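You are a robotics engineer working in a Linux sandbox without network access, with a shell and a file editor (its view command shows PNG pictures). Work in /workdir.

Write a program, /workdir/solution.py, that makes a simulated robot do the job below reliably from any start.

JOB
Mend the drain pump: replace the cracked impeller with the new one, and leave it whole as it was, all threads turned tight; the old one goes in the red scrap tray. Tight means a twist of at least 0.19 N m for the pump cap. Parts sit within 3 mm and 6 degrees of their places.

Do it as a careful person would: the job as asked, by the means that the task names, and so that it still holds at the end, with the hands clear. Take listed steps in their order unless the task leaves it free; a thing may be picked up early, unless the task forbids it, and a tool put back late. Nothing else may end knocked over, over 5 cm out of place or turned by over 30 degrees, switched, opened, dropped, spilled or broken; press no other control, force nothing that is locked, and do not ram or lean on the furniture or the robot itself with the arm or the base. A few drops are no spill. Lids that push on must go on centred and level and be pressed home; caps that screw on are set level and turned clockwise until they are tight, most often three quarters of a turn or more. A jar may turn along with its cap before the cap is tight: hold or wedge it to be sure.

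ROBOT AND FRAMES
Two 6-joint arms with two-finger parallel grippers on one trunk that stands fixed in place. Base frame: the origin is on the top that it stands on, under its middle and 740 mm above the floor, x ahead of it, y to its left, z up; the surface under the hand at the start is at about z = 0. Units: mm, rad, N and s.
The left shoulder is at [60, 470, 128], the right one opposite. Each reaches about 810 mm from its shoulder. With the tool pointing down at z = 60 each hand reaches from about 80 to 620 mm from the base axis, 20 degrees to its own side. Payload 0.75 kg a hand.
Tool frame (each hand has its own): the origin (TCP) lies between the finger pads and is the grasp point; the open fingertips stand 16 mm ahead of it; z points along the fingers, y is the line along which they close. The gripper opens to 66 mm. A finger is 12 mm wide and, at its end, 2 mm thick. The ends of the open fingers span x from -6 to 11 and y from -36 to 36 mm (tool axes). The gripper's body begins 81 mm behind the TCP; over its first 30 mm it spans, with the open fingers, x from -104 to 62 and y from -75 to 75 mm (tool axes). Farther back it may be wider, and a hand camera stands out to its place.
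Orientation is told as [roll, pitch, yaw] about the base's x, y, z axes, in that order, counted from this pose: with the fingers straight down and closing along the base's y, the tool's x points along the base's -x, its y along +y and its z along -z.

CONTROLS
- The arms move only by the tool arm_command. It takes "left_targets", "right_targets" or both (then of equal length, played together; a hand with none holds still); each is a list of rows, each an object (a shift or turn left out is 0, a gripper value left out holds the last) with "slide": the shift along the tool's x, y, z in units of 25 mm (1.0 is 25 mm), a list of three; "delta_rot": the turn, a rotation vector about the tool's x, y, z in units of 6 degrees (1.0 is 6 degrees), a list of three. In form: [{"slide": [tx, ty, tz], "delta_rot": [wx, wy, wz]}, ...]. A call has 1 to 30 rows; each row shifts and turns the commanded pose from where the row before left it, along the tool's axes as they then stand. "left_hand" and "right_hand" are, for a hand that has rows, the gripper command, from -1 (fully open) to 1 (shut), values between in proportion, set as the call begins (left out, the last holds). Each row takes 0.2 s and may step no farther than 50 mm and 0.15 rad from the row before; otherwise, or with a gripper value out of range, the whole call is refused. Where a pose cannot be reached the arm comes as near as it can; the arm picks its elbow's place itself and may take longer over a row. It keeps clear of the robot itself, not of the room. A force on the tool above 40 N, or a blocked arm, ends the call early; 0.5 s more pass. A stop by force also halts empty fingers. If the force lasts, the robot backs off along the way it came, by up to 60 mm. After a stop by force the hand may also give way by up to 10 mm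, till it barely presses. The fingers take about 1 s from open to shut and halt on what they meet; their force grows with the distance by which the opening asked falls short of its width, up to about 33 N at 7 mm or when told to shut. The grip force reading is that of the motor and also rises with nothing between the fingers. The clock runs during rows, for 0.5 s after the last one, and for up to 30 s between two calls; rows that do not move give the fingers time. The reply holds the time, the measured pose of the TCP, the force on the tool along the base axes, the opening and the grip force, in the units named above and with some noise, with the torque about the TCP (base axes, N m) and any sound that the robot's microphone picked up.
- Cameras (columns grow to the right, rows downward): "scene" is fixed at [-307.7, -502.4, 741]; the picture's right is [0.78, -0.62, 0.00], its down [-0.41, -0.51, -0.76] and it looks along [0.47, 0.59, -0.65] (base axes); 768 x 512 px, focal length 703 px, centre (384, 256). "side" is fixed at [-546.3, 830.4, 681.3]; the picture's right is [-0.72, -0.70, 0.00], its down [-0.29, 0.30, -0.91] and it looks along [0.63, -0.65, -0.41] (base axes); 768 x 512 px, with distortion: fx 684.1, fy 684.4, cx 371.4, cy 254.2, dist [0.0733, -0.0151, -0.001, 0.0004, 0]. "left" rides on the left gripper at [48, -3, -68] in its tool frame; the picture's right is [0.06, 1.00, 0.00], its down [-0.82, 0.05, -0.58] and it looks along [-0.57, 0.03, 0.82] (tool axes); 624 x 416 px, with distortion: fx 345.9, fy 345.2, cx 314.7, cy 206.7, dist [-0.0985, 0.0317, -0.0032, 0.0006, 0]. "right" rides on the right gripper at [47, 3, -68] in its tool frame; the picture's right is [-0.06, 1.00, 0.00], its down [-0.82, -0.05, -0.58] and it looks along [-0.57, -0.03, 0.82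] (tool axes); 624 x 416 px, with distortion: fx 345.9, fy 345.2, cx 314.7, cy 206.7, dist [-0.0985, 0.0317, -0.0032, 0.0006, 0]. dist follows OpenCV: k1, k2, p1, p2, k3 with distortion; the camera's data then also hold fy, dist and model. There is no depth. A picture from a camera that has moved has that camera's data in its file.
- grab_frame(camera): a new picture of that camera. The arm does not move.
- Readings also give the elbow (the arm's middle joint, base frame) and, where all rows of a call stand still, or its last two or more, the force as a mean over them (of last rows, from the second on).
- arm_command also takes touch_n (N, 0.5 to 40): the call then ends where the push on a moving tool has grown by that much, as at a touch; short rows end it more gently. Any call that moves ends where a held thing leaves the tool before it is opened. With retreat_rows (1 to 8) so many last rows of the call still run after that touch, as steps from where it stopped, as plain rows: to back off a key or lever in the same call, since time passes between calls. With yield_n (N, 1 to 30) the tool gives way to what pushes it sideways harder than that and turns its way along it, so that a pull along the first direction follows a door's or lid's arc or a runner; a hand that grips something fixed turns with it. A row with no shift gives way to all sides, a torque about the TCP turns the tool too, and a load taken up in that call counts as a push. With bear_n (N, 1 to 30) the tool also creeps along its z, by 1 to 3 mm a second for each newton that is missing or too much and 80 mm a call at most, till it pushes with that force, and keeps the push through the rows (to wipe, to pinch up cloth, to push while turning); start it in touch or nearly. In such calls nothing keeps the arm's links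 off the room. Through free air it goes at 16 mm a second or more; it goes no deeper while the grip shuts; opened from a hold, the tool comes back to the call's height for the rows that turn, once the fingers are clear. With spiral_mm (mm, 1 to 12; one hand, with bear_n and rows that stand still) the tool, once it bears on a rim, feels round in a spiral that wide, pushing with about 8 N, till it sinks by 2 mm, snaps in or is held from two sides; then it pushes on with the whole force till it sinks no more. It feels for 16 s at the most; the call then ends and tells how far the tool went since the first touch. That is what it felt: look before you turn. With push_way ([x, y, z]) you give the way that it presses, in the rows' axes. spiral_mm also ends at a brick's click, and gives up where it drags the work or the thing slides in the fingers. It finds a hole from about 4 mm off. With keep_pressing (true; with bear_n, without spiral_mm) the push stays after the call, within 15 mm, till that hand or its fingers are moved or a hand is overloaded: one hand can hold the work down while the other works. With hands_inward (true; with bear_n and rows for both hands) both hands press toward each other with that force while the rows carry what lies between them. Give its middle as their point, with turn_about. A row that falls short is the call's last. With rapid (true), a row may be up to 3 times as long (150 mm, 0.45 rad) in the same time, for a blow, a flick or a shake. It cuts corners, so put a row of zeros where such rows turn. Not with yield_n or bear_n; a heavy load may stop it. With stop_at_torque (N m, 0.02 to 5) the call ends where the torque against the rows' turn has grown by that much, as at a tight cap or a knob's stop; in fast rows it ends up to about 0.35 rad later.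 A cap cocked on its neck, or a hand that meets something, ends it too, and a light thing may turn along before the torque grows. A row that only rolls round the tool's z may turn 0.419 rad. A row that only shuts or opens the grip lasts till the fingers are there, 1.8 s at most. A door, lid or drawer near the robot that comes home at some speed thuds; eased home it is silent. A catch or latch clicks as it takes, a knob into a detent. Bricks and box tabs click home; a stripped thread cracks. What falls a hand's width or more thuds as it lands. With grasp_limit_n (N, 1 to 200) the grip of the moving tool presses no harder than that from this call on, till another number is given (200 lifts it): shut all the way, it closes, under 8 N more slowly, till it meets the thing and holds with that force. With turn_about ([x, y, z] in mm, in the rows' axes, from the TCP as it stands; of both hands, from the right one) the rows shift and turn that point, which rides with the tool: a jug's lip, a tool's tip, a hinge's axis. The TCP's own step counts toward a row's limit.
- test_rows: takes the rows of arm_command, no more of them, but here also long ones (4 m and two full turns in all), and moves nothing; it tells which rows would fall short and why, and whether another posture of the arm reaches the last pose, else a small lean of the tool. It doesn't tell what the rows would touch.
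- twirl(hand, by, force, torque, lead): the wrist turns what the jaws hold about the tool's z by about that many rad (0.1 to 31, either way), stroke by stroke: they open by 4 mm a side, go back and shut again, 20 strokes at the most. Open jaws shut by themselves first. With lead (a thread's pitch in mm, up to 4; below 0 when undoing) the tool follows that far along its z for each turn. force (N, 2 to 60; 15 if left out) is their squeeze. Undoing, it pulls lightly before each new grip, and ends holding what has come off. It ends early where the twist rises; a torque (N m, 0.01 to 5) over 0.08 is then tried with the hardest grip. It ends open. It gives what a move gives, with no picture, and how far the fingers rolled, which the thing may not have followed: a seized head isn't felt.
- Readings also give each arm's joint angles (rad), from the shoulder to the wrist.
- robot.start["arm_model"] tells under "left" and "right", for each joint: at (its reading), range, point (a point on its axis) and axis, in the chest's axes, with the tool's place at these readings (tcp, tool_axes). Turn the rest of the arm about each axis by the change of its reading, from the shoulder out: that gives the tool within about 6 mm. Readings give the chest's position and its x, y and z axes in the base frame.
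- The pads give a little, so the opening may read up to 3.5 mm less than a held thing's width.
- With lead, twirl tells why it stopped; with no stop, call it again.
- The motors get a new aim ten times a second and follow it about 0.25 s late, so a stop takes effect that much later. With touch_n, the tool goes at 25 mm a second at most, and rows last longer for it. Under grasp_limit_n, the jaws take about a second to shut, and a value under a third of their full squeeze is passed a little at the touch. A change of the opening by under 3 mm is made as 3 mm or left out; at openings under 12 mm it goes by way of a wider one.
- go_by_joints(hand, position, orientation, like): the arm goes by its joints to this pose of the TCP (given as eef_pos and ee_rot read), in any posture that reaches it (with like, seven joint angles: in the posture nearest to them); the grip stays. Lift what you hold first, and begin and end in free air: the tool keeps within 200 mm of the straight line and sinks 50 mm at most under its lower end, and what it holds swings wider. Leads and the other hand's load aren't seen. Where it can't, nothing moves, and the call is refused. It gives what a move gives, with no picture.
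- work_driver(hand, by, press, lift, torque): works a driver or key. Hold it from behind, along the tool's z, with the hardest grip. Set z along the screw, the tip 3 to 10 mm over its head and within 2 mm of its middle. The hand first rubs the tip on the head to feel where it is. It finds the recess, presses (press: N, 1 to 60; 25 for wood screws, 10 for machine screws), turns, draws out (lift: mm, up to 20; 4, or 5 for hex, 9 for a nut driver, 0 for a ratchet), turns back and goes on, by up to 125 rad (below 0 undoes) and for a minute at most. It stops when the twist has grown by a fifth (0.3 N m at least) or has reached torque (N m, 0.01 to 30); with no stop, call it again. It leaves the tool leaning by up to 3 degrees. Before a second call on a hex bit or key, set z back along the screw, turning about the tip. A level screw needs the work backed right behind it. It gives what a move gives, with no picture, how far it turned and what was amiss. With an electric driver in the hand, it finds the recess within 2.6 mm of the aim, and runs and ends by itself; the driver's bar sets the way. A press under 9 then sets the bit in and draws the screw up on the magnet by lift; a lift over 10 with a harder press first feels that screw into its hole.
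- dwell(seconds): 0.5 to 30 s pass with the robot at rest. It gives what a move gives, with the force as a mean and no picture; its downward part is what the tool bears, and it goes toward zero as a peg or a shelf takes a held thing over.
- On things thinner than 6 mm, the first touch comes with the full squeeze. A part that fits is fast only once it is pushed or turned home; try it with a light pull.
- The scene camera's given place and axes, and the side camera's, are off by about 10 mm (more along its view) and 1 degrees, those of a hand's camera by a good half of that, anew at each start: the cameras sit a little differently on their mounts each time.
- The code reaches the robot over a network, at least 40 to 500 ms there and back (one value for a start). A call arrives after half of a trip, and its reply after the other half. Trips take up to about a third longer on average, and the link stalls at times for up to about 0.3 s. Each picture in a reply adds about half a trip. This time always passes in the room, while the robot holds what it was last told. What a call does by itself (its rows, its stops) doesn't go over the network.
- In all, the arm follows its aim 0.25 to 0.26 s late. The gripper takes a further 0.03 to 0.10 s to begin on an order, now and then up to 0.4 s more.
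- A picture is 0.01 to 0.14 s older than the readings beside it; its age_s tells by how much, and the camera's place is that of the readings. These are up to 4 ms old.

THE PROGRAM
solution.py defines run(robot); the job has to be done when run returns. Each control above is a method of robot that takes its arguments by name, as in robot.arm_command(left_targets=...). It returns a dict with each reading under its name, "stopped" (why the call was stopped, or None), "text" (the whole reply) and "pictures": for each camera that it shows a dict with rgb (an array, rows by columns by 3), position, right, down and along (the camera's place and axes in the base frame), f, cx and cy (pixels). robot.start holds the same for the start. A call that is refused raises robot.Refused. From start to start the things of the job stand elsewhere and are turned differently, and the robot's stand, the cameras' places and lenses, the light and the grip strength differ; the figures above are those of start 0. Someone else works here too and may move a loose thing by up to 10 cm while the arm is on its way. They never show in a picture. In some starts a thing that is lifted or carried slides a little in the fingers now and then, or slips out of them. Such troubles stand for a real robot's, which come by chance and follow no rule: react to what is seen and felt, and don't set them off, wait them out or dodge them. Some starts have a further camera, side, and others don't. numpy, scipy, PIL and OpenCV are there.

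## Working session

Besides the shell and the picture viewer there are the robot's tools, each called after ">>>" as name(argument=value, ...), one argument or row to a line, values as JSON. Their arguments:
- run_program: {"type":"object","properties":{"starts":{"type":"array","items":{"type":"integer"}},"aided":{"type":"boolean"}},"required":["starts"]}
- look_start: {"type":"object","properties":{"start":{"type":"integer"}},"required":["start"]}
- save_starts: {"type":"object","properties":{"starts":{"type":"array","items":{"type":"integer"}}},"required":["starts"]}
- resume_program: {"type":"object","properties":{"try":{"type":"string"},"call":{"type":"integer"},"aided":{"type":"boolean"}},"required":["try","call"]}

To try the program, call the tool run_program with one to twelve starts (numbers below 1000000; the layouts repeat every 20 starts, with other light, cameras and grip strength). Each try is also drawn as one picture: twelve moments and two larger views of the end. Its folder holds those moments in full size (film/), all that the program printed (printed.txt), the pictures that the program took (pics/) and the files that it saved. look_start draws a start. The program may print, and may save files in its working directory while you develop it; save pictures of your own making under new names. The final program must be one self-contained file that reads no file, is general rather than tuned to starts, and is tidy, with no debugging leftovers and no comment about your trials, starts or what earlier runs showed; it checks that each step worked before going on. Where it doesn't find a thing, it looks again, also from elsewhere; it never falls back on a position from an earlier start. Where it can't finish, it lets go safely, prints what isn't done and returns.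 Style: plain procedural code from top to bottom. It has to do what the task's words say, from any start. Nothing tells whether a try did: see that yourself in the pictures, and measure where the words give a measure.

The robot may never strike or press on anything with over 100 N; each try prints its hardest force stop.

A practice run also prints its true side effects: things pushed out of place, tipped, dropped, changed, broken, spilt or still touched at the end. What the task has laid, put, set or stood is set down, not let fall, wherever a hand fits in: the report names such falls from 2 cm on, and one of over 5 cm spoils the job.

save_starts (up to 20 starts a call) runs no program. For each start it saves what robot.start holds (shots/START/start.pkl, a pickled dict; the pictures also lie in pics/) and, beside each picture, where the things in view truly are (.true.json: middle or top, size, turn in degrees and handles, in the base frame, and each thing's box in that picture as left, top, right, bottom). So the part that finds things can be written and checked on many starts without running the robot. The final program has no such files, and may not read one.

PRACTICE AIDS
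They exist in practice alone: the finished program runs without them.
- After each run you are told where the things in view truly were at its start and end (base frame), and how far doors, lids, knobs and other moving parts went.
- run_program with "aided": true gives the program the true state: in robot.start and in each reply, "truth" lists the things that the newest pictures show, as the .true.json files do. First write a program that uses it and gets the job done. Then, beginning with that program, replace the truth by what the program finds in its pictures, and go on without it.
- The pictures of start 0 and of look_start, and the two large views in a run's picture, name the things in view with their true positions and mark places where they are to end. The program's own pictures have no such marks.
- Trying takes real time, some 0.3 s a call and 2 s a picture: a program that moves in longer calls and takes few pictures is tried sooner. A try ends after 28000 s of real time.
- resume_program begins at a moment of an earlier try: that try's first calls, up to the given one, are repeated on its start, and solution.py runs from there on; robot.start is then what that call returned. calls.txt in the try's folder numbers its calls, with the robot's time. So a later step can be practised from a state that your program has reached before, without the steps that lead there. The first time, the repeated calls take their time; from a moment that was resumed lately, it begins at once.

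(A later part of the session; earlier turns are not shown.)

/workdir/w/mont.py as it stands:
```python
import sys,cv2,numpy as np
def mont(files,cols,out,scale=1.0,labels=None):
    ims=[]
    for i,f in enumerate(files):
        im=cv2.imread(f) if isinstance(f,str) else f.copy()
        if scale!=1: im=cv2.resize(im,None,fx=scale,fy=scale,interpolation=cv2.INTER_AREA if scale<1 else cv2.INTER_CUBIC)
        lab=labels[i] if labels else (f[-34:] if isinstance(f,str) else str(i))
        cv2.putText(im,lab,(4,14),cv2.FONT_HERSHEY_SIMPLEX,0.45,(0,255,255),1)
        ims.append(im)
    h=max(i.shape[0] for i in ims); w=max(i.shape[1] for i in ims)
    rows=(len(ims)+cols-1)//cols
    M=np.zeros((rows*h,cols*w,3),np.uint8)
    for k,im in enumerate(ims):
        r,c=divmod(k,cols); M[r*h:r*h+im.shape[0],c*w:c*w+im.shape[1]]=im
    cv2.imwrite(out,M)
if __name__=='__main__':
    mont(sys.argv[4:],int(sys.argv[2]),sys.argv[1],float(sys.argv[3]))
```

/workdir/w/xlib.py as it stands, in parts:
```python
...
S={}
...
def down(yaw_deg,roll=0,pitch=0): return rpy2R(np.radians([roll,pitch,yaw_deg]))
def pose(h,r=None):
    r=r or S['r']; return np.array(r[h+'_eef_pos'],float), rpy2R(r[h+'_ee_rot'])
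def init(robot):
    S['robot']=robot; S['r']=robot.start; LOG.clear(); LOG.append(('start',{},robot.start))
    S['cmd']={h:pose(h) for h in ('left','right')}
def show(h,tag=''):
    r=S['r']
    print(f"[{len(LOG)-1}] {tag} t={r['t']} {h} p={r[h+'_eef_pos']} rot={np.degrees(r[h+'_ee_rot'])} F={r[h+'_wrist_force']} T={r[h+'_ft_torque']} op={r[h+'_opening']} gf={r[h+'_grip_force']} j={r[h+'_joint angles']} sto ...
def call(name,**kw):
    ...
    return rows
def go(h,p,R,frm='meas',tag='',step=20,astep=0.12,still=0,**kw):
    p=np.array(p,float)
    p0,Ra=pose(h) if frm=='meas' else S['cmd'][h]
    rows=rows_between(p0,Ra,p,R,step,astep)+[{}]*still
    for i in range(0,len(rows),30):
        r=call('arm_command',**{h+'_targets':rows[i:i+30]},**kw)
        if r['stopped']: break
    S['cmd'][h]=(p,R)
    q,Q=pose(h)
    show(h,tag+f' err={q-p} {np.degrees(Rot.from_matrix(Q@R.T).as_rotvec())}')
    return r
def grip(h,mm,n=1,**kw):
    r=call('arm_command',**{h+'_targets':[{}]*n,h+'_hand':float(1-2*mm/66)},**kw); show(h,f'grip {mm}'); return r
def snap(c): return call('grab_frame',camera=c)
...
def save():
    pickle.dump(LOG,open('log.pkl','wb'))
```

View /workdir/w/m1.png

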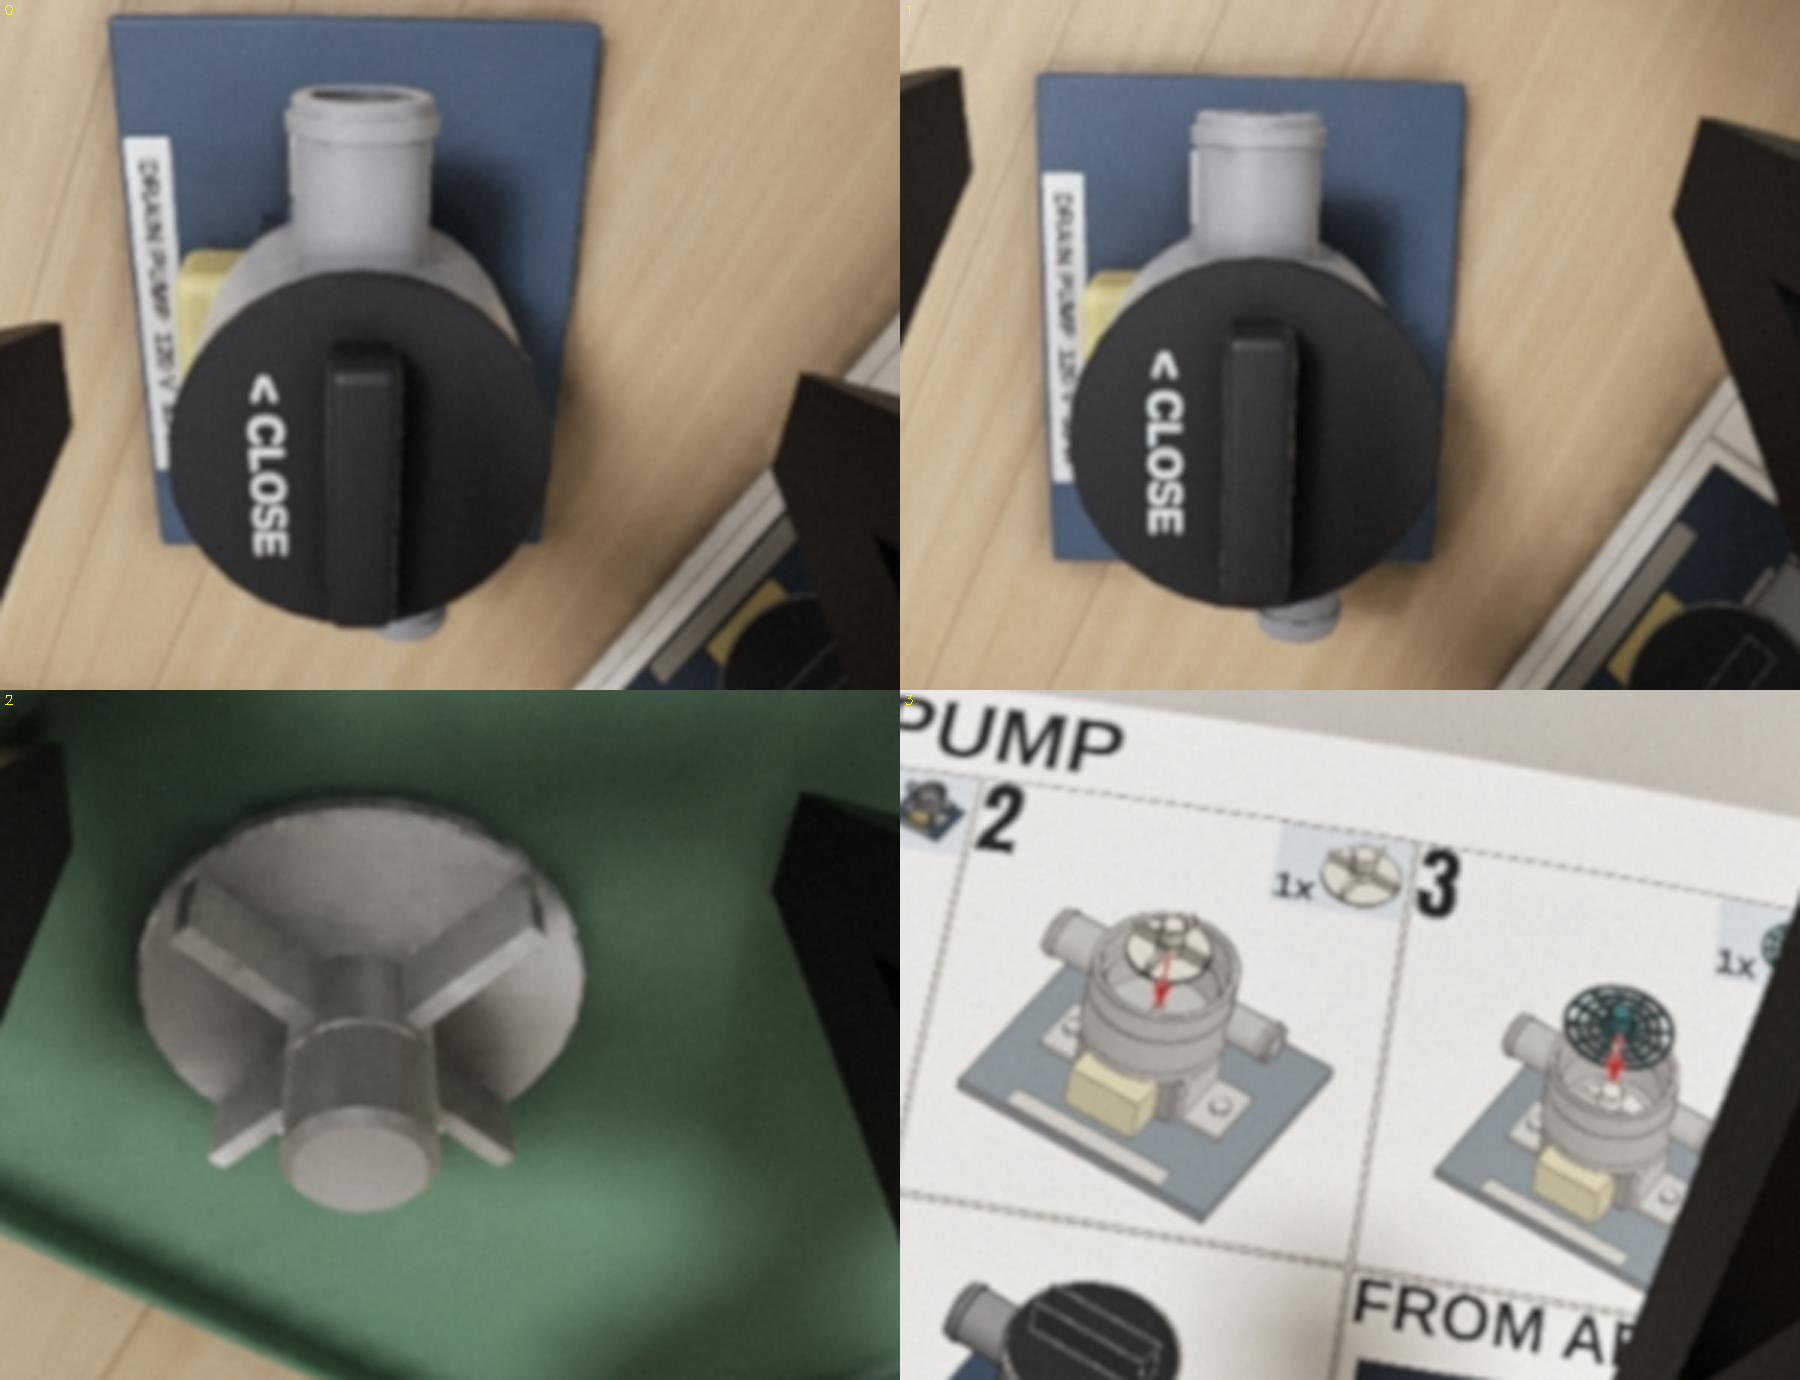

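```bash
cd /workdir; cat > w/vis.py <<'E'
import numpy as np, cv2, pickle
from scipy.spatial.transform import Rotation as Rot
from scipy.optimize import least_squares
from scipy.ndimage import map_coordinates, gaussian_filter
np.set_printoptions(precision=2, suppress=True, linewidth=200)
def T(R=np.eye(3),p=(0,0,0)):
    M=np.eye(4); M[:3,:3]=R; M[:3,3]=p; return M
inv=np.linalg.inv
def app(M,P): return np.asarray(P,float)@M[:3,:3].T+M[:3,3]
def Rz(a): return Rot.from_euler('z',a,degrees=True).as_matrix()
def ex(x): return T(Rot.from_rotvec(np.radians(x[3:6])).as_matrix(),x[:3])
def lg(M): return np.r_[M[:3,3],np.degrees(Rot.from_matrix(M[:3,:3]).as_rotvec())]
R0=np.diag([-1.,1.,-1.])
def toolT(r,h): return T(Rot.from_euler('xyz',r[h+'_ee_rot']).as_matrix()@R0,r[h+'_eef_pos'])
def camT(p):
    R=np.array([p['right'],p['down'],p['along']]).T
    u,_,v=np.linalg.svd(R); return T(u@v,p['position'])
def proj(p,Pc):
    Pc=np.atleast_2d(Pc); x=Pc[:,0]/Pc[:,2]; y=Pc[:,1]/Pc[:,2]
    k1,k2,p1,p2,k3=p.get('dist',np.zeros(5)); r2=x*x+y*y; g=1+k1*r2+k2*r2**2+k3*r2**3
    return np.c_[p['f']*(x*g+2*p1*x*y+p2*(r2+2*x*x))+p['cx'],p.get('fy',p['f'])*(y*g+p1*(r2+2*y*y)+2*p2*x*y)+p['cy']]
def rays(p,uv):
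    K=np.array([[p['f'],0,p['cx']],[0,p.get('fy',p['f']),p['cy']],[0,0,1]])
    n=cv2.undistortPointsIter(np.asarray(uv,float).reshape(-1,1,2),K,np.asarray(p.get('dist',np.zeros(5)),float),None,None,(cv2.TERM_CRITERIA_COUNT,30,0)).reshape(-1,2)
    return np.c_[n,np.ones(len(n))]
def circle(r,z,n=72,c=(0,0),a0=0,a1=360):
    a=np.radians(np.linspace(a0,a1,n,endpoint=False))
    return np.c_[c[0]+r*np.cos(a),c[1]+r*np.sin(a),np.full(n,z)],np.c_[-np.sin(a),np.cos(a),np.zeros(n)]
def seg(a,b,n=20):
    a=np.array(a,float);b=np.array(b,float); t=np.linspace(0.04,0.96,n)[:,None]
    return a+t*(b-a),np.tile((b-a)/np.linalg.norm(b-a),(n,1))
def cat(*cs): return np.vstack([c[0] for c in cs]),np.vstack([c[1] for c in cs])
def search(p,uv,nrm,rad):
    img=p.setdefault('_s',gaussian_filter(np.sqrt(p['rgb'].astype(float)+5)*16,(0.7,0.7,0)))
    s=np.arange(-rad-1,rad+1.01,0.25); tg=np.c_[-nrm[:,1],nrm[:,0]]
    prof=0
    for k in (-1.5,0,1.5):
        q=uv[:,None]+s[None,:,None]*nrm[:,None]+k*tg[:,None]
        prof=prof+np.stack([map_coordinates(img[...,c],[q[...,1]-.5,q[...,0]-.5],order=1,mode='nearest') for c in range(3)],-1)/3
    g=np.linalg.norm(prof[:,8:]-prof[:,:-8],axis=2); s=s[4:-4]
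    i=np.argmax(g,1); ok=(i>0)&(i<len(s)-1); i=np.clip(i,1,len(s)-2); k=np.arange(len(i))
    a,b,c=g[k,i-1],g[k,i],g[k,i+1]
    d=s[i]+0.25*0.5*(a-c)/np.minimum(a-2*b+c,-1e-6)
    H,W=img.shape[:2]
    ok&=(uv[:,0]>3)&(uv[:,0]<W-3)&(uv[:,1]>3)&(uv[:,1]<H-3)&(b>12)
    return d,ok,b
def fit(pics,model,x0,rads=(12,8,4,2.5,2),prior=None):
    """model(x)->list of (P,Tan) in camera frames"""
    x=np.array(x0,float)
    for rad in rads:
        obs=[]
        for p,(P,Tn) in zip(pics,model(x)):
            uv=proj(p,P); t=proj(p,P+0.1*Tn)-uv; t/=np.linalg.norm(t,axis=1)[:,None]; n=np.c_[t[:,1],-t[:,0]]
            d,ok,b=search(p,uv,n,rad); obs.append((uv+d[:,None]*n,n,ok))
        def res(x):
            r=[(((proj(p,P)-o[0])*o[1]).sum(1))[o[2]] for p,(P,_),o in zip(pics,model(x),obs)]
            if prior: r.append(prior(x))
            return np.concatenate(r)
        s=least_squares(res,x,loss='cauchy',f_scale=max(0.3,rad/8)); x=s.x
    return x,obs,res(x),s
def draw(p,curves,obs=None,s=2):
    im=cv2.resize(p['rgb'][...,::-1].copy(),None,fx=s,fy=s,interpolation=cv2.INTER_CUBIC)
    if obs is not None:
        for u in obs[0][obs[2]]: cv2.circle(im,(int(u[0]*s*16-8),int(u[1]*s*16-8)),24,(0,255,0),-1,cv2.LINE_AA,4)
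    for P in curves:
        for u in proj(p,P):
            if np.all(np.abs(u)<5000): cv2.circle(im,(int(u[0]*s*16-8),int(u[1]*s*16-8)),14,(0,0,255),-1,cv2.LINE_AA,4)
    return im
def tf(M,c): return app(M,c[0]),c[1]@M[:3,:3].T
def load(d):
    L=pickle.load(open(d+'/log.pkl','rb')); out={}; last=None
    for i,(n,kw,r) in enumerate(L):
        if 'left_eef_pos' in r: last=r
        if n=='grab_frame':
            for c,p in r['pictures'].items(): p['r']=last; p['name']=c; p['truth']=r.get('truth'); out[i]=p
    return L,out
E
cat > w/a1.py <<'E'
import sys; sys.path.insert(0,'w')
from vis import *; from mont import mont
L,P=load('runs/003_start0')
print(list(P))
W=T(Rz(-66),(255,39,0))
ims=[]
for i in (41,43,45):
    p=P[i]; C=camT(p); print(i,'cam in tool',lg(inv(toolT(p['r'],'left'))@C))
    ims.append(draw(p,[app(inv(C)@W,c[0]) for c in (circle(42,114),seg((-80,-65,8),(80,-65,8)),seg((-80,65,8),(80,65,8)),seg((-80,-65,8),(-80,65,8)),seg((80,-65,8),(80,65,8)))],s=1.5))
for i in (33,):
    p=P[i]; C=camT(p)
    ims.append(draw(p,[app(inv(C)@W,c[0]) for c in (circle(42,114),)]+[app(inv(C)@toolT(p['r'],'left'),seg((-6,y,16),(11,y,16))[0]) for y in (-33,33)],s=1.5))
mont(ims,2,'w/m1.png')
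E
python3 w/a1.py
```

```text
[29, 31, 33, 35, 37, 39, 41, 43, 45, 47, 49, 52, 54]
41 cam in tool [ 47.79  -2.71 -68.28 -28.15 -26.45  83.52]
43 cam in tool [ 47.37  -2.49 -68.23 -28.13 -26.48  83.56]
45 cam in tool [ 47.6   -2.9  -68.07 -28.22 -26.51  83.63]
```

View /workdir/w/m1.png

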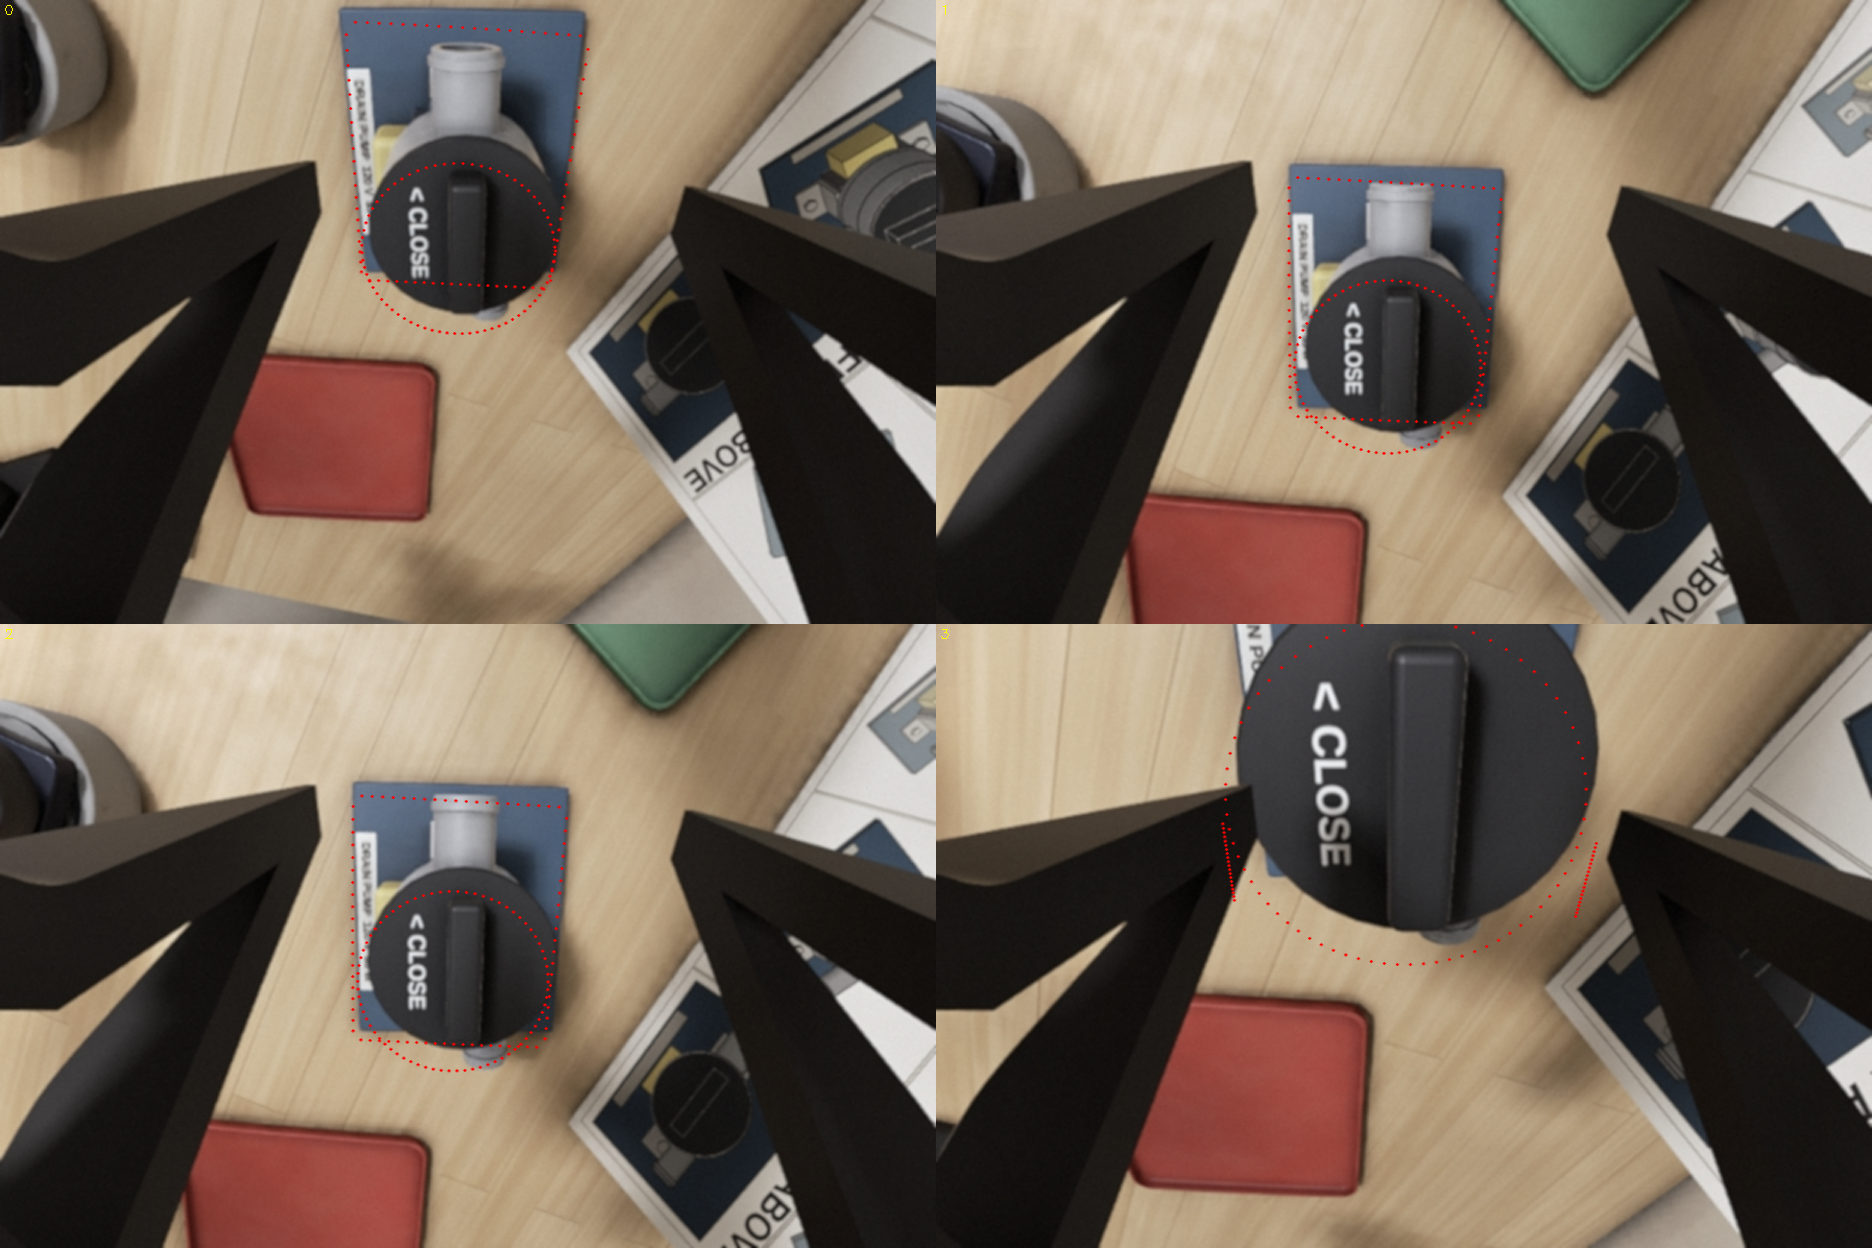

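```bash
cd /workdir; cat > w/a2.py <<'E'
import sys; sys.path.insert(0,'w')
from vis import *; from mont import mont
L,P=load('runs/003_start0')
W=T(Rz(-66),(255,39,0))
ids=(41,43,45); pics=[P[i] for i in ids]
def geo(zp,zc):
    return cat(circle(42,zc,90),seg((-80,-65,zp),(40,-65,zp),30),seg((-80,65,zp),(40,65,zp),30),seg((-80,-65,zp),(-80,65,zp),30),seg((80,-65,zp),(80,-50,zp),4),seg((80,50,zp),(80,65,zp),4))
for zc in (110,112,114):
    def model(x):
        return [tf(ex(x[6*k:6*k+6])@inv(camT(p))@W,geo(8,zc)) for k,p in enumerate(pics)]
    x0=np.tile([4,-9,0,0,0,0],3)
    x,obs,r,s=fit(pics,model,x0)
    print(zc,np.median(np.abs(r)),s.cost); print(x.reshape(-1,6))
mont([draw(p,[c[0]],o,3)[:750,500:1400] for p,c,o in zip(pics,model(x),obs)],2,'w/m1.png')
E
python3 w/a2.py
```

```text
110 0.22886994159818158 21.597983292159356
[[ 0.96 -8.13 -4.97  0.09  0.75 -2.3 ]
 [ 3.55 -8.88 -4.2   0.15  0.19 -1.86]
 [ 3.27 -8.71 -4.11  0.19  0.19 -1.8 ]]
112 0.2636393407475725 22.781608257738668
[[ 1.91 -9.48 -3.2   0.04  0.52 -2.39]
 [ 4.69 -9.33 -2.19  0.16 -0.07 -1.63]
 [ 4.32 -9.14 -2.3   0.2  -0.05 -1.45]]
114 0.2090177555436198 19.21699868863472
[[  2.54 -10.83  -1.44   0.     0.38  -2.57]
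 [  4.97  -9.97  -0.35   0.15  -0.17  -1.8 ]
 [  4.72  -9.37  -0.34   0.27  -0.18  -1.73]]
```

View /workdir/w/m1.png

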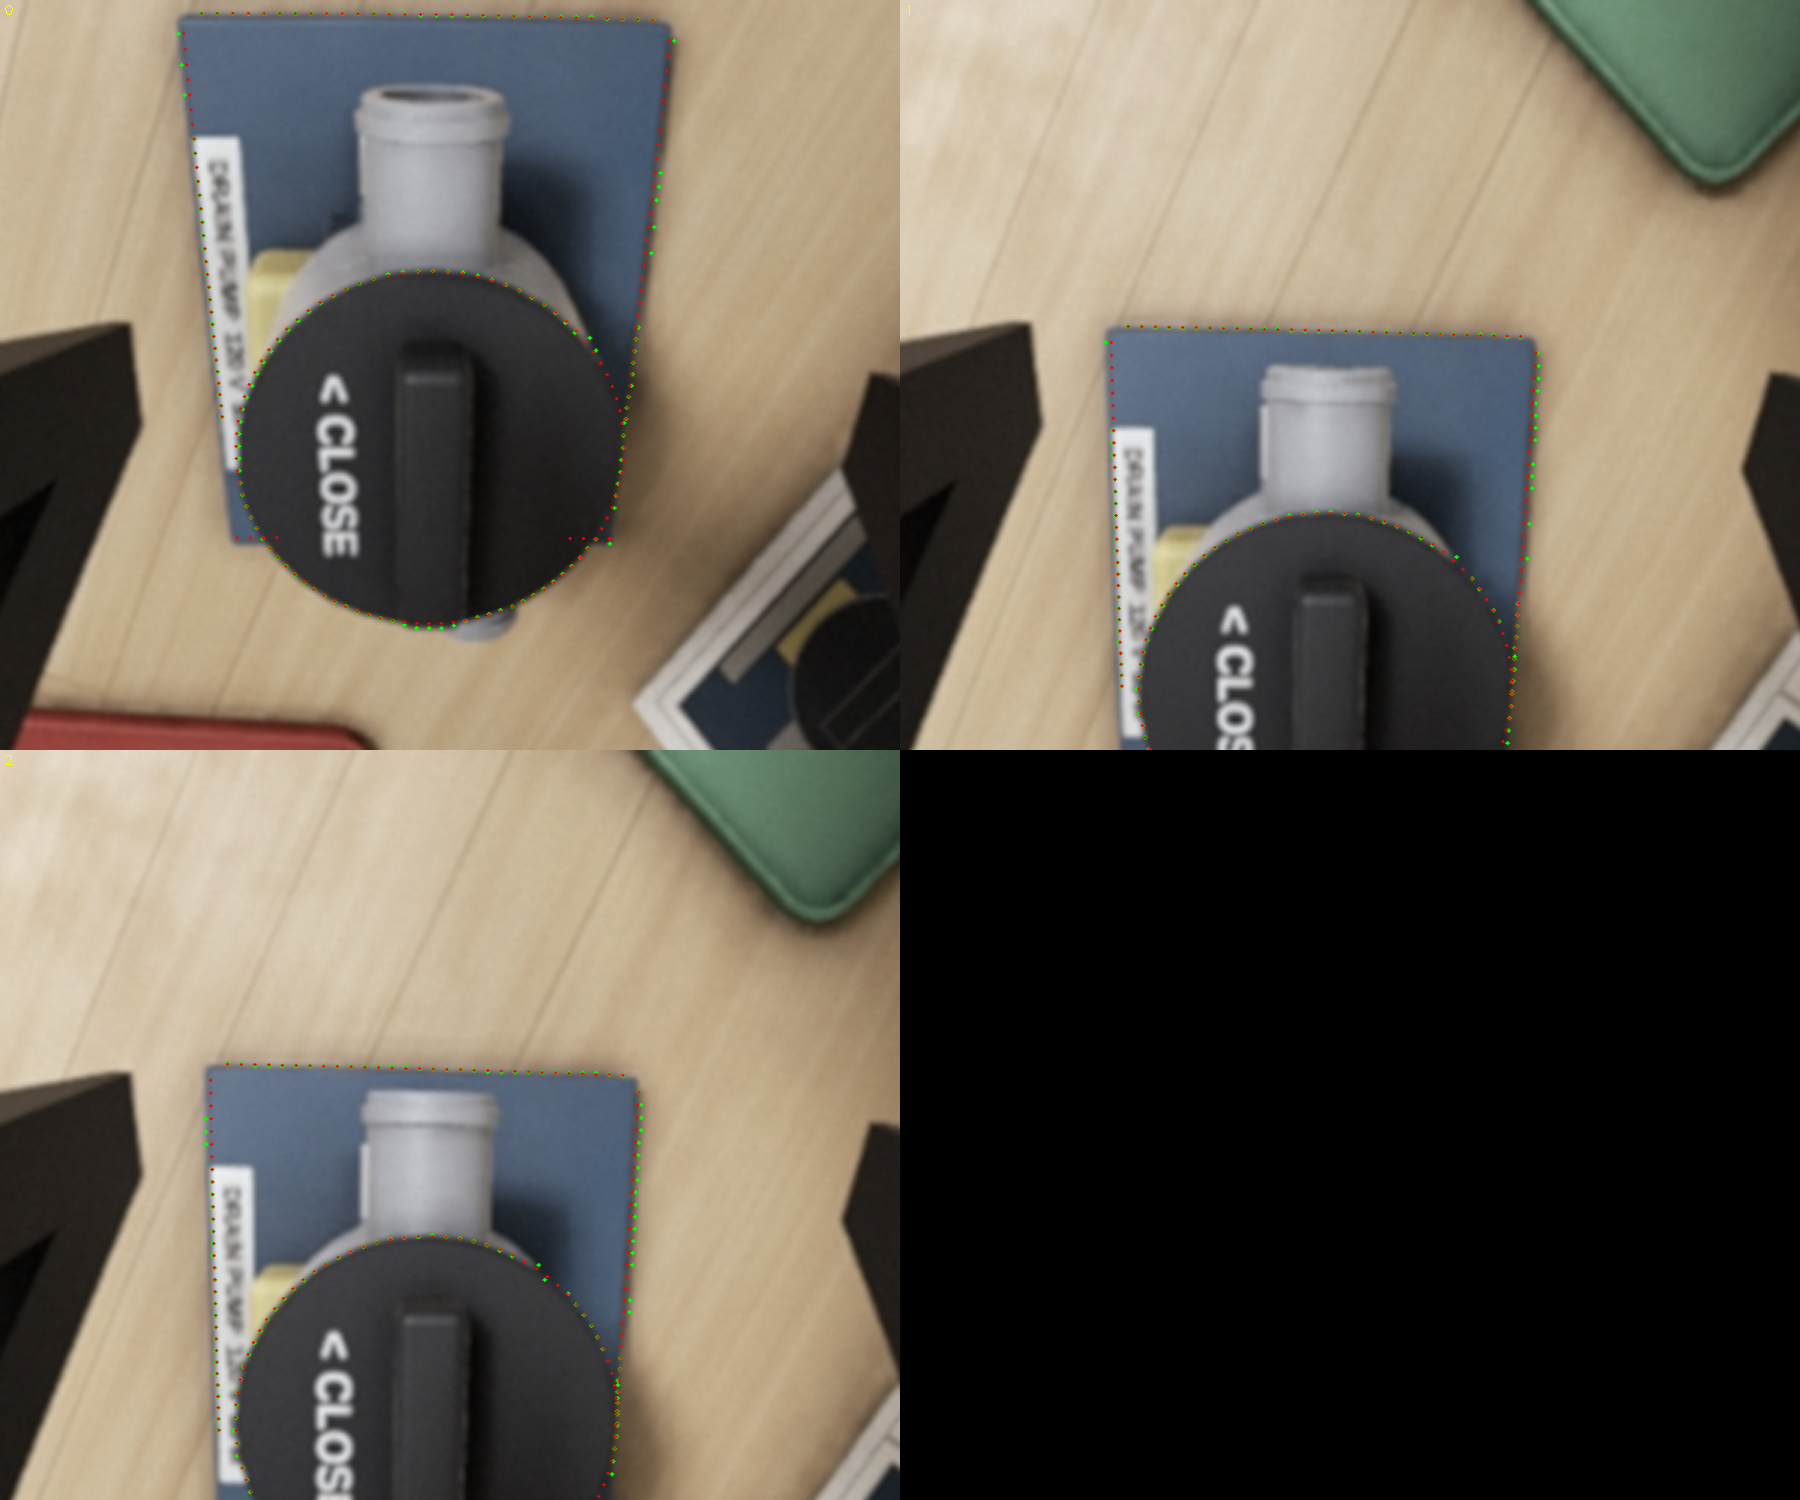

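```bash
cd /workdir; python3 - <<'E'
s=open('w/xlib.py').read()
s=s.replace("def go(h,p,R,frm='meas'","def go(h,p,R,frm='cmd'")
s=s.replace("""    S['cmd'][h]=(p,R)
    q,Q=pose(h)""","""    S['cmd'][h]=(p,R)
    if r['stopped'] or 'out of reach' in r['text']:
        print('   !!',r['stopped'],[l for l in r['text'].split('\\n') if 'reach' in l]); S['cmd'][h]=pose(h)
    q,Q=pose(h)""")
s=s.replace("""j={r[h+'_joint angles']} stop={r['stopped']} pics={list(r.get('pictures',{}))}")""","""{extra(r)}")""")
s+='''
def extra(r):
    return [l for l in r['text'].split('\\n') if not l.startswith(('t:','left_','right_','chest','left joints allow','right joints allow'))] or ''
def servo(h,p,R,n=4,tol=0.7,tag='servo'):
    p=np.array(p,float)
    for i in range(n):
        q,Q=pose(h); e=p-q; w=Rot.from_matrix(R@Q.T).as_rotvec()
        if np.linalg.norm(e)<tol and np.linalg.norm(w)<0.008: break
        c,C=S['cmd'][h]
        go(h,c+e,Rot.from_rotvec(w).as_matrix()@C,tag=tag,step=4,astep=0.1)
def rel(h,d=(0,0,0),yaw=0,**kw):
    c,C=S['cmd'][h]
    return go(h,c+np.array(d,float),Rot.from_euler('z',yaw,degrees=True).as_matrix()@C,**kw)
def tshow(r):
    for o in r.get('truth',[]):
        if any(k in o['name'] for k in ('cap','impeller','drain','strain','filter')): print('     T',o['name'],o.get('centre'),o.get('size'),o.get('yaw'),o.get('tilt'),o.get('foot_top_z'),o.get('handles',''))
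'''
open('w/xlib.py','w').write(s)
E
cat > w/e3.py <<'E'
def run(robot):
    init(robot)
    try:
        h='left'
        go('right',[250,-300,260],down(30),tag='park')
        go(h,[255,39,240],down(-66),tag='above')
        go(h,[255,39,165],down(-66),tag='lower',left_hand=-0.2)
        servo(h,[255,39,165],down(-66)); snap(h)
        rel(h,(0,0,-30),step=4,tag='down')
        servo(h,[255,39,135],down(-66)); snap(h)
        grip(h,0,3); tshow(snap(h))
        for k in range(6):
            rel(h,yaw=25,tag='turn',astep=0.1); tshow(snap(h))
        snap('side')
    finally:
        save()
E
cat w/xlib.py w/e3.py > solution.py
```

```text
(no output)
```

>>> run_program(
  starts=[0],
  aided=true,
)

```text
start 0: the program ran to its end; ended at 29 s after 28 calls; force stops 0; side effects: pump cap is still touched; picture: runs/004_start0/film.png
truly, at the start (base frame, mm): drain pump middle [255.0, 39.0, 54.0], turned -66.0 degrees; new impeller middle [204.0, 296.0, 17.0], turned -108.0 degrees; pump cap middle [255.0, 39.0, 115.0], turned -66.0 degrees; pump scrap top [258.0, -250.0, 4.0], turned -70.0 degrees; pump leaflet middle [509.0, 132.0, 133.0], turned -95.0 degrees; red scrap tray middle [258.0, -250.0, 6.0], turned -70.0 degrees; green spares tray middle [258.0, 325.0, 6.0], turned -108.0 degrees
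truly, at the end (base frame, mm): drain pump middle [255.0, 39.0, 54.0], turned -66.0 degrees; new impeller middle [204.0, 296.0, 17.0], turned -108.0 degrees; pump cap middle [255.0, 39.0, 116.0], turned 81.0 degrees; pump scrap top [258.0, -250.0, 4.0], turned -70.0 degrees; red scrap tray middle [258.0, -250.0, 6.0], turned -70.0 degrees; pump leaflet middle [509.0, 132.0, 133.0], turned -95.0 degrees; green spares tray middle [258.0, 325.0, 6.0], turned -108.0 degrees
0.4  -42.28] F=[-0.9, 2.1, 6.9] T=[0.01, 0.35, -0.21] op=13.1 gf=32.7 
     T drain pump [255.0, 39.0, 54.0] [160.0, 130.0, 108.0] -66.0 0 [0.0, 108.0] 
     T new impeller [204.0, 296.0, 17.0] [48.0, 48.0, 26.0] -108.0 0 [4.0, 30.0] 
     T pump cap [255.0, 39.0, 115.0] [84.0, 84.0, 34.0] -45.0 0 [98.0, 132.0] [[255.0, 39.0, 123.0]]
[18] turn err=[-2.   1.2  1. ] [ 0.49  0.04 -0.83] t=21.2 left p=[254.3, 39.3, 134.9] rot=[  0.29   0.29 -16.62] F=[-3.0, 5.3, 4.0] T=[-0.12, 0.27, -0.05] op=13.1 gf=33.3 
     T drain pump [255.0, 39.0, 54.0] [160.0, 130.0, 108.0] -66.0 0 [0.0, 108.0] 
     T new impeller [204.0, 296.0, 17.0] [48.0, 48.0, 26.0] -108.0 0 [4.0, 30.0] 
     T pump cap [255.0, 39.0, 115.0] [84.0, 84.0, 34.0] -19.0 0 [98.0, 132.0] [[255.0, 39.0, 123.0]]
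[20] turn err=[-1.9  1.7  1.2] [ 0.68  0.1  -0.85] t=23.0 left p=[254.4, 39.8, 135.1] rot=[0.52 0.11 8.37] F=[-4.1, 8.8, 2.9] T=[-0.15, 0.2, -0.08] op=13.0 gf=33.6 
     T drain pump [255.0, 39.0, 54.0] [160.0, 130.0, 108.0] -66.0 0 [0.0, 108.0] 
     T new impeller [204.0, 296.0, 17.0] [48.0, 48.0, 26.0] -108.0 0 [4.0, 30.0] 
     T pump cap [255.0, 39.0, 116.0] [84.0, 84.0, 34.0] 6.0 0 [99.0, 133.0] [[255.0, 39.0, 124.0]]
[22] turn err=[-2.1  2.3  1.5] [ 0.84  0.08 -0.81] t=24.8 left p=[254.2, 40.4, 135.4] rot=[ 0.57 -0.29 33.4 ] F=[-1.0, 0.5, 10.3] T=[0.26, 0.44, -0.06] op=13.0 gf=33.4 
     T drain pump [255.0, 39.0, 54.0] [160.0, 130.0, 108.0] -66.0 0 [0.0, 108.0] 
     T new impeller [204.0, 296.0, 17.0] [48.0, 48.0, 26.0] -108.0 0 [4.0, 30.0] 
     T pump cap [255.0, 39.0, 116.0] [84.0, 84.0, 34.0] 31.0 0 [99.0, 133.0] [[255.0, 39.0, 124.0]]
[24] turn err=[-2.5  2.7  1.6] [ 0.74  0.22 -1.  ] t=26.8 left p=[253.8, 40.8, 135.5] rot=[ 0.4  -0.4  58.21] F=[-3.7, 8.8, 5.5] T=[0.21, 0.47, -0.08] op=13.0 gf=33.0 
     T drain pump [255.0, 39.0, 54.0] [160.0, 130.0, 108.0] -66.0 0 [0.0, 108.0] 
     T new impeller [204.0, 296.0, 17.0] [48.0, 48.0, 26.0] -108.0 0 [4.0, 30.0] 
     T pump cap [255.0, 39.0, 116.0] [84.0, 84.0, 34.0] 56.0 0 [99.0, 133.0] [[255.0, 39.0, 124.0]]
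[26] turn err=[-3.1  2.9  1.8] [ 0.83  0.2  -0.9 ] t=28.6 left p=[253.2, 41.0, 135.7] rot=[ 0.11 -0.69 83.31] F=[-5.1, 10.2, 1.2] T=[-0.07, 0.26, -0.07] op=13.0 gf=33.0 
     T drain pump [255.0, 39.0, 54.0] [160.0, 130.0, 108.0] -66.0 0 [0.0, 108.0] 
     T new impeller [204.0, 296.0, 17.0] [48.0, 48.0, 26.0] -108.0 0 [4.0, 30.0] 
     T pump cap [255.0, 39.0, 116.0] [84.0, 84.0, 34.0] 81.0 0 [99.0, 133.0] [[255.0, 39.0, 124.0]]
```

```bash
cd /workdir; d=$(ls -d runs/*|tail -1); python3 w/mont.py w/m1.png 4 0.7 $(ls $d/pics/*.png | tail -n +5); head -c 3000 $d/printed.txt
```

```text
[1] park err=[0.7 1.4 0. ] [ 0.6  -0.25 -0.38] t=2.8 right p=[250.7, -298.6, 260.0] rot=[ 0.4  -0.52 29.62] F=[3.3, 3.8, 3.4] T=[0.11, -0.18, -0.01] op=66.1 gf=0.0 
[2] above err=[0.5 1.3 1.1] [ 0.07 -0.16  0.34] t=5.5 left p=[255.5, 40.3, 241.1] rot=[  0.17   0.   -65.66] F=[-5.1, 9.9, -4.7] T=[-0.14, -0.09, -0.02] op=66.1 gf=0.0 
[3] lower err=[ 1.2 -1.2 -7.9] [ 1.09  0.23 -0.24] t=6.9 left p=[256.2, 37.8, 157.1] rot=[  0.23   1.09 -66.23] F=[4.7, -10.5, 1.8] T=[0.12, 0.05, -0.01] op=40.0 gf=0.1 
[4] servo err=[  1.8  -1.3 -10.4] [ 1.4   0.25 -0.07] t=8.1 left p=[255.6, 38.9, 162.5] rot=[  0.11   0.29 -65.83] F=[3.7, -7.9, 0.3] T=[0.03, -0.03, -0.01] op=40.0 gf=0.0 
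[5] servo err=[ 1.3 -1.6 -9.9] [1.22 0.35 0.15] t=8.9 left p=[254.5, 38.7, 165.5] rot=[ -0.17  -0.11 -65.78] F=[4.9, -11.0, 1.0] T=[0.12, 0.01, -0.01] op=40.0 gf=0.0 
[6] servo err=[ 1.4 -1.2 -9.7] [1.06 0.15 0.04] t=9.7 left p=[255.1, 39.4, 165.2] rot=[  0.11  -0.23 -66.12] F=[3.6, -9.0, 0.5] T=[-0.04, 0.05, 0.0] op=40.0 gf=0.0 
[8] down err=[ 0.9 -0.5 -2.7] [ 0.75  0.01 -0.02] t=12.1 left p=[254.6, 40.1, 142.2] rot=[  0.11  -0.57 -66.18] F=[4.0, -7.2, 1.7] T=[0.12, 0.13, 0.04] op=40.0 gf=0.0 
[9] servo err=[0.8 0.1 2.6] [-0.05 -0.46 -0.19] t=13.2 left p=[254.9, 39.6, 140.3] rot=[  0.11  -0.92 -66.18] F=[1.3, -3.3, 2.8] T=[0.19, 0.04, 0.0] op=40.0 gf=0.2 
[10] servo err=[-0.3  0.1  3.2] [-0.4  -0.37 -0.32] t=14.2 left p=[253.9, 39.0, 135.6] rot=[ -0.23  -0.29 -66.12] F=[-1.9, 4.0, 0.7] T=[0.06, -0.06, -0.04] op=40.0 gf=0.1 
[11] servo err=[-1.3  0.9  1.1] [-0.03 -0.2  -0.21] t=15.0 left p=[254.0, 39.8, 132.9] rot=[  0.     0.4  -65.89] F=[-3.0, 8.6, -3.3] T=[-0.2, -0.02, -0.02] op=40.0 gf=0.0 
[12] servo err=[-1.8  1.1  0.9] [ 0.33 -0.04  0.01] t=15.8 left p=[254.5, 39.2, 134.8] rot=[  0.     0.4  -65.78] F=[-1.8, 2.4, 0.2] T=[0.11, 0.13, 0.05] op=40.0 gf=0.1 
[14] grip 0 t=17.6 left p=[253.6, 38.5, 134.7] rot=[ -0.11   0.29 -65.6 ] F=[-3.1, 5.7, -0.6] T=[-0.2, 0.06, 0.11] op=13.3 gf=32.8 
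     T drain pump [255.0, 39.0, 54.0] [160.0, 130.0, 108.0] -66.0 0 [0.0, 108.0] 
     T new impeller [204.0, 296.0, 17.0] [48.0, 48.0, 26.0] -108.0 0 [4.0, 30.0] 
     T pump cap [255.0, 39.0, 115.0] [84.0, 84.0, 34.0] -66.0 0 [98.0, 132.0] [[255.0, 39.0, 123.0]]
[16] turn err=[-2.2  0.7  0.9] [ 0.41  0.02 -1.5 ] t=19.4 left p=[254.1, 38.8, 134.8] rot=[  0.11   0.4  -42.28] F=[-0.9, 2.1, 6.9] T=[0.01, 0.35, -0.21] op=13.1 gf=32.7 
     T drain pump [255.0, 39.0, 54.0] [160.0, 130.0, 108.0] -66.0 0 [0.0, 108.0] 
     T new impeller [204.0, 296.0, 17.0] [48.0, 48.0, 26.0] -108.0 0 [4.0, 30.0] 
     T pump cap [255.0, 39.0, 115.0] [84.0, 84.0, 34.0] -45.0 0 [98.0, 132.0] [[255.0, 39.0, 123.0]]
[18] turn err=[-2.   1.2  1. ] [ 0.49  0.04 -0.83] t=21.2 left p=[254.3, 39.3, 134.9] rot=[  0.29   0.29 -16.62] F=[-3.0, 5.3, 4.0] T=[-0.12, 0.27, -0.05] op=13.1 gf=33.3 
     T drain pump [255.0, 39.0, 54.0] [160.0, 130.0, 108.0] -66.0 0 [0.0, 108.0] 
     T new impeller [204.0, 296.0, 17.0] [48.0, 48.0, 26
```

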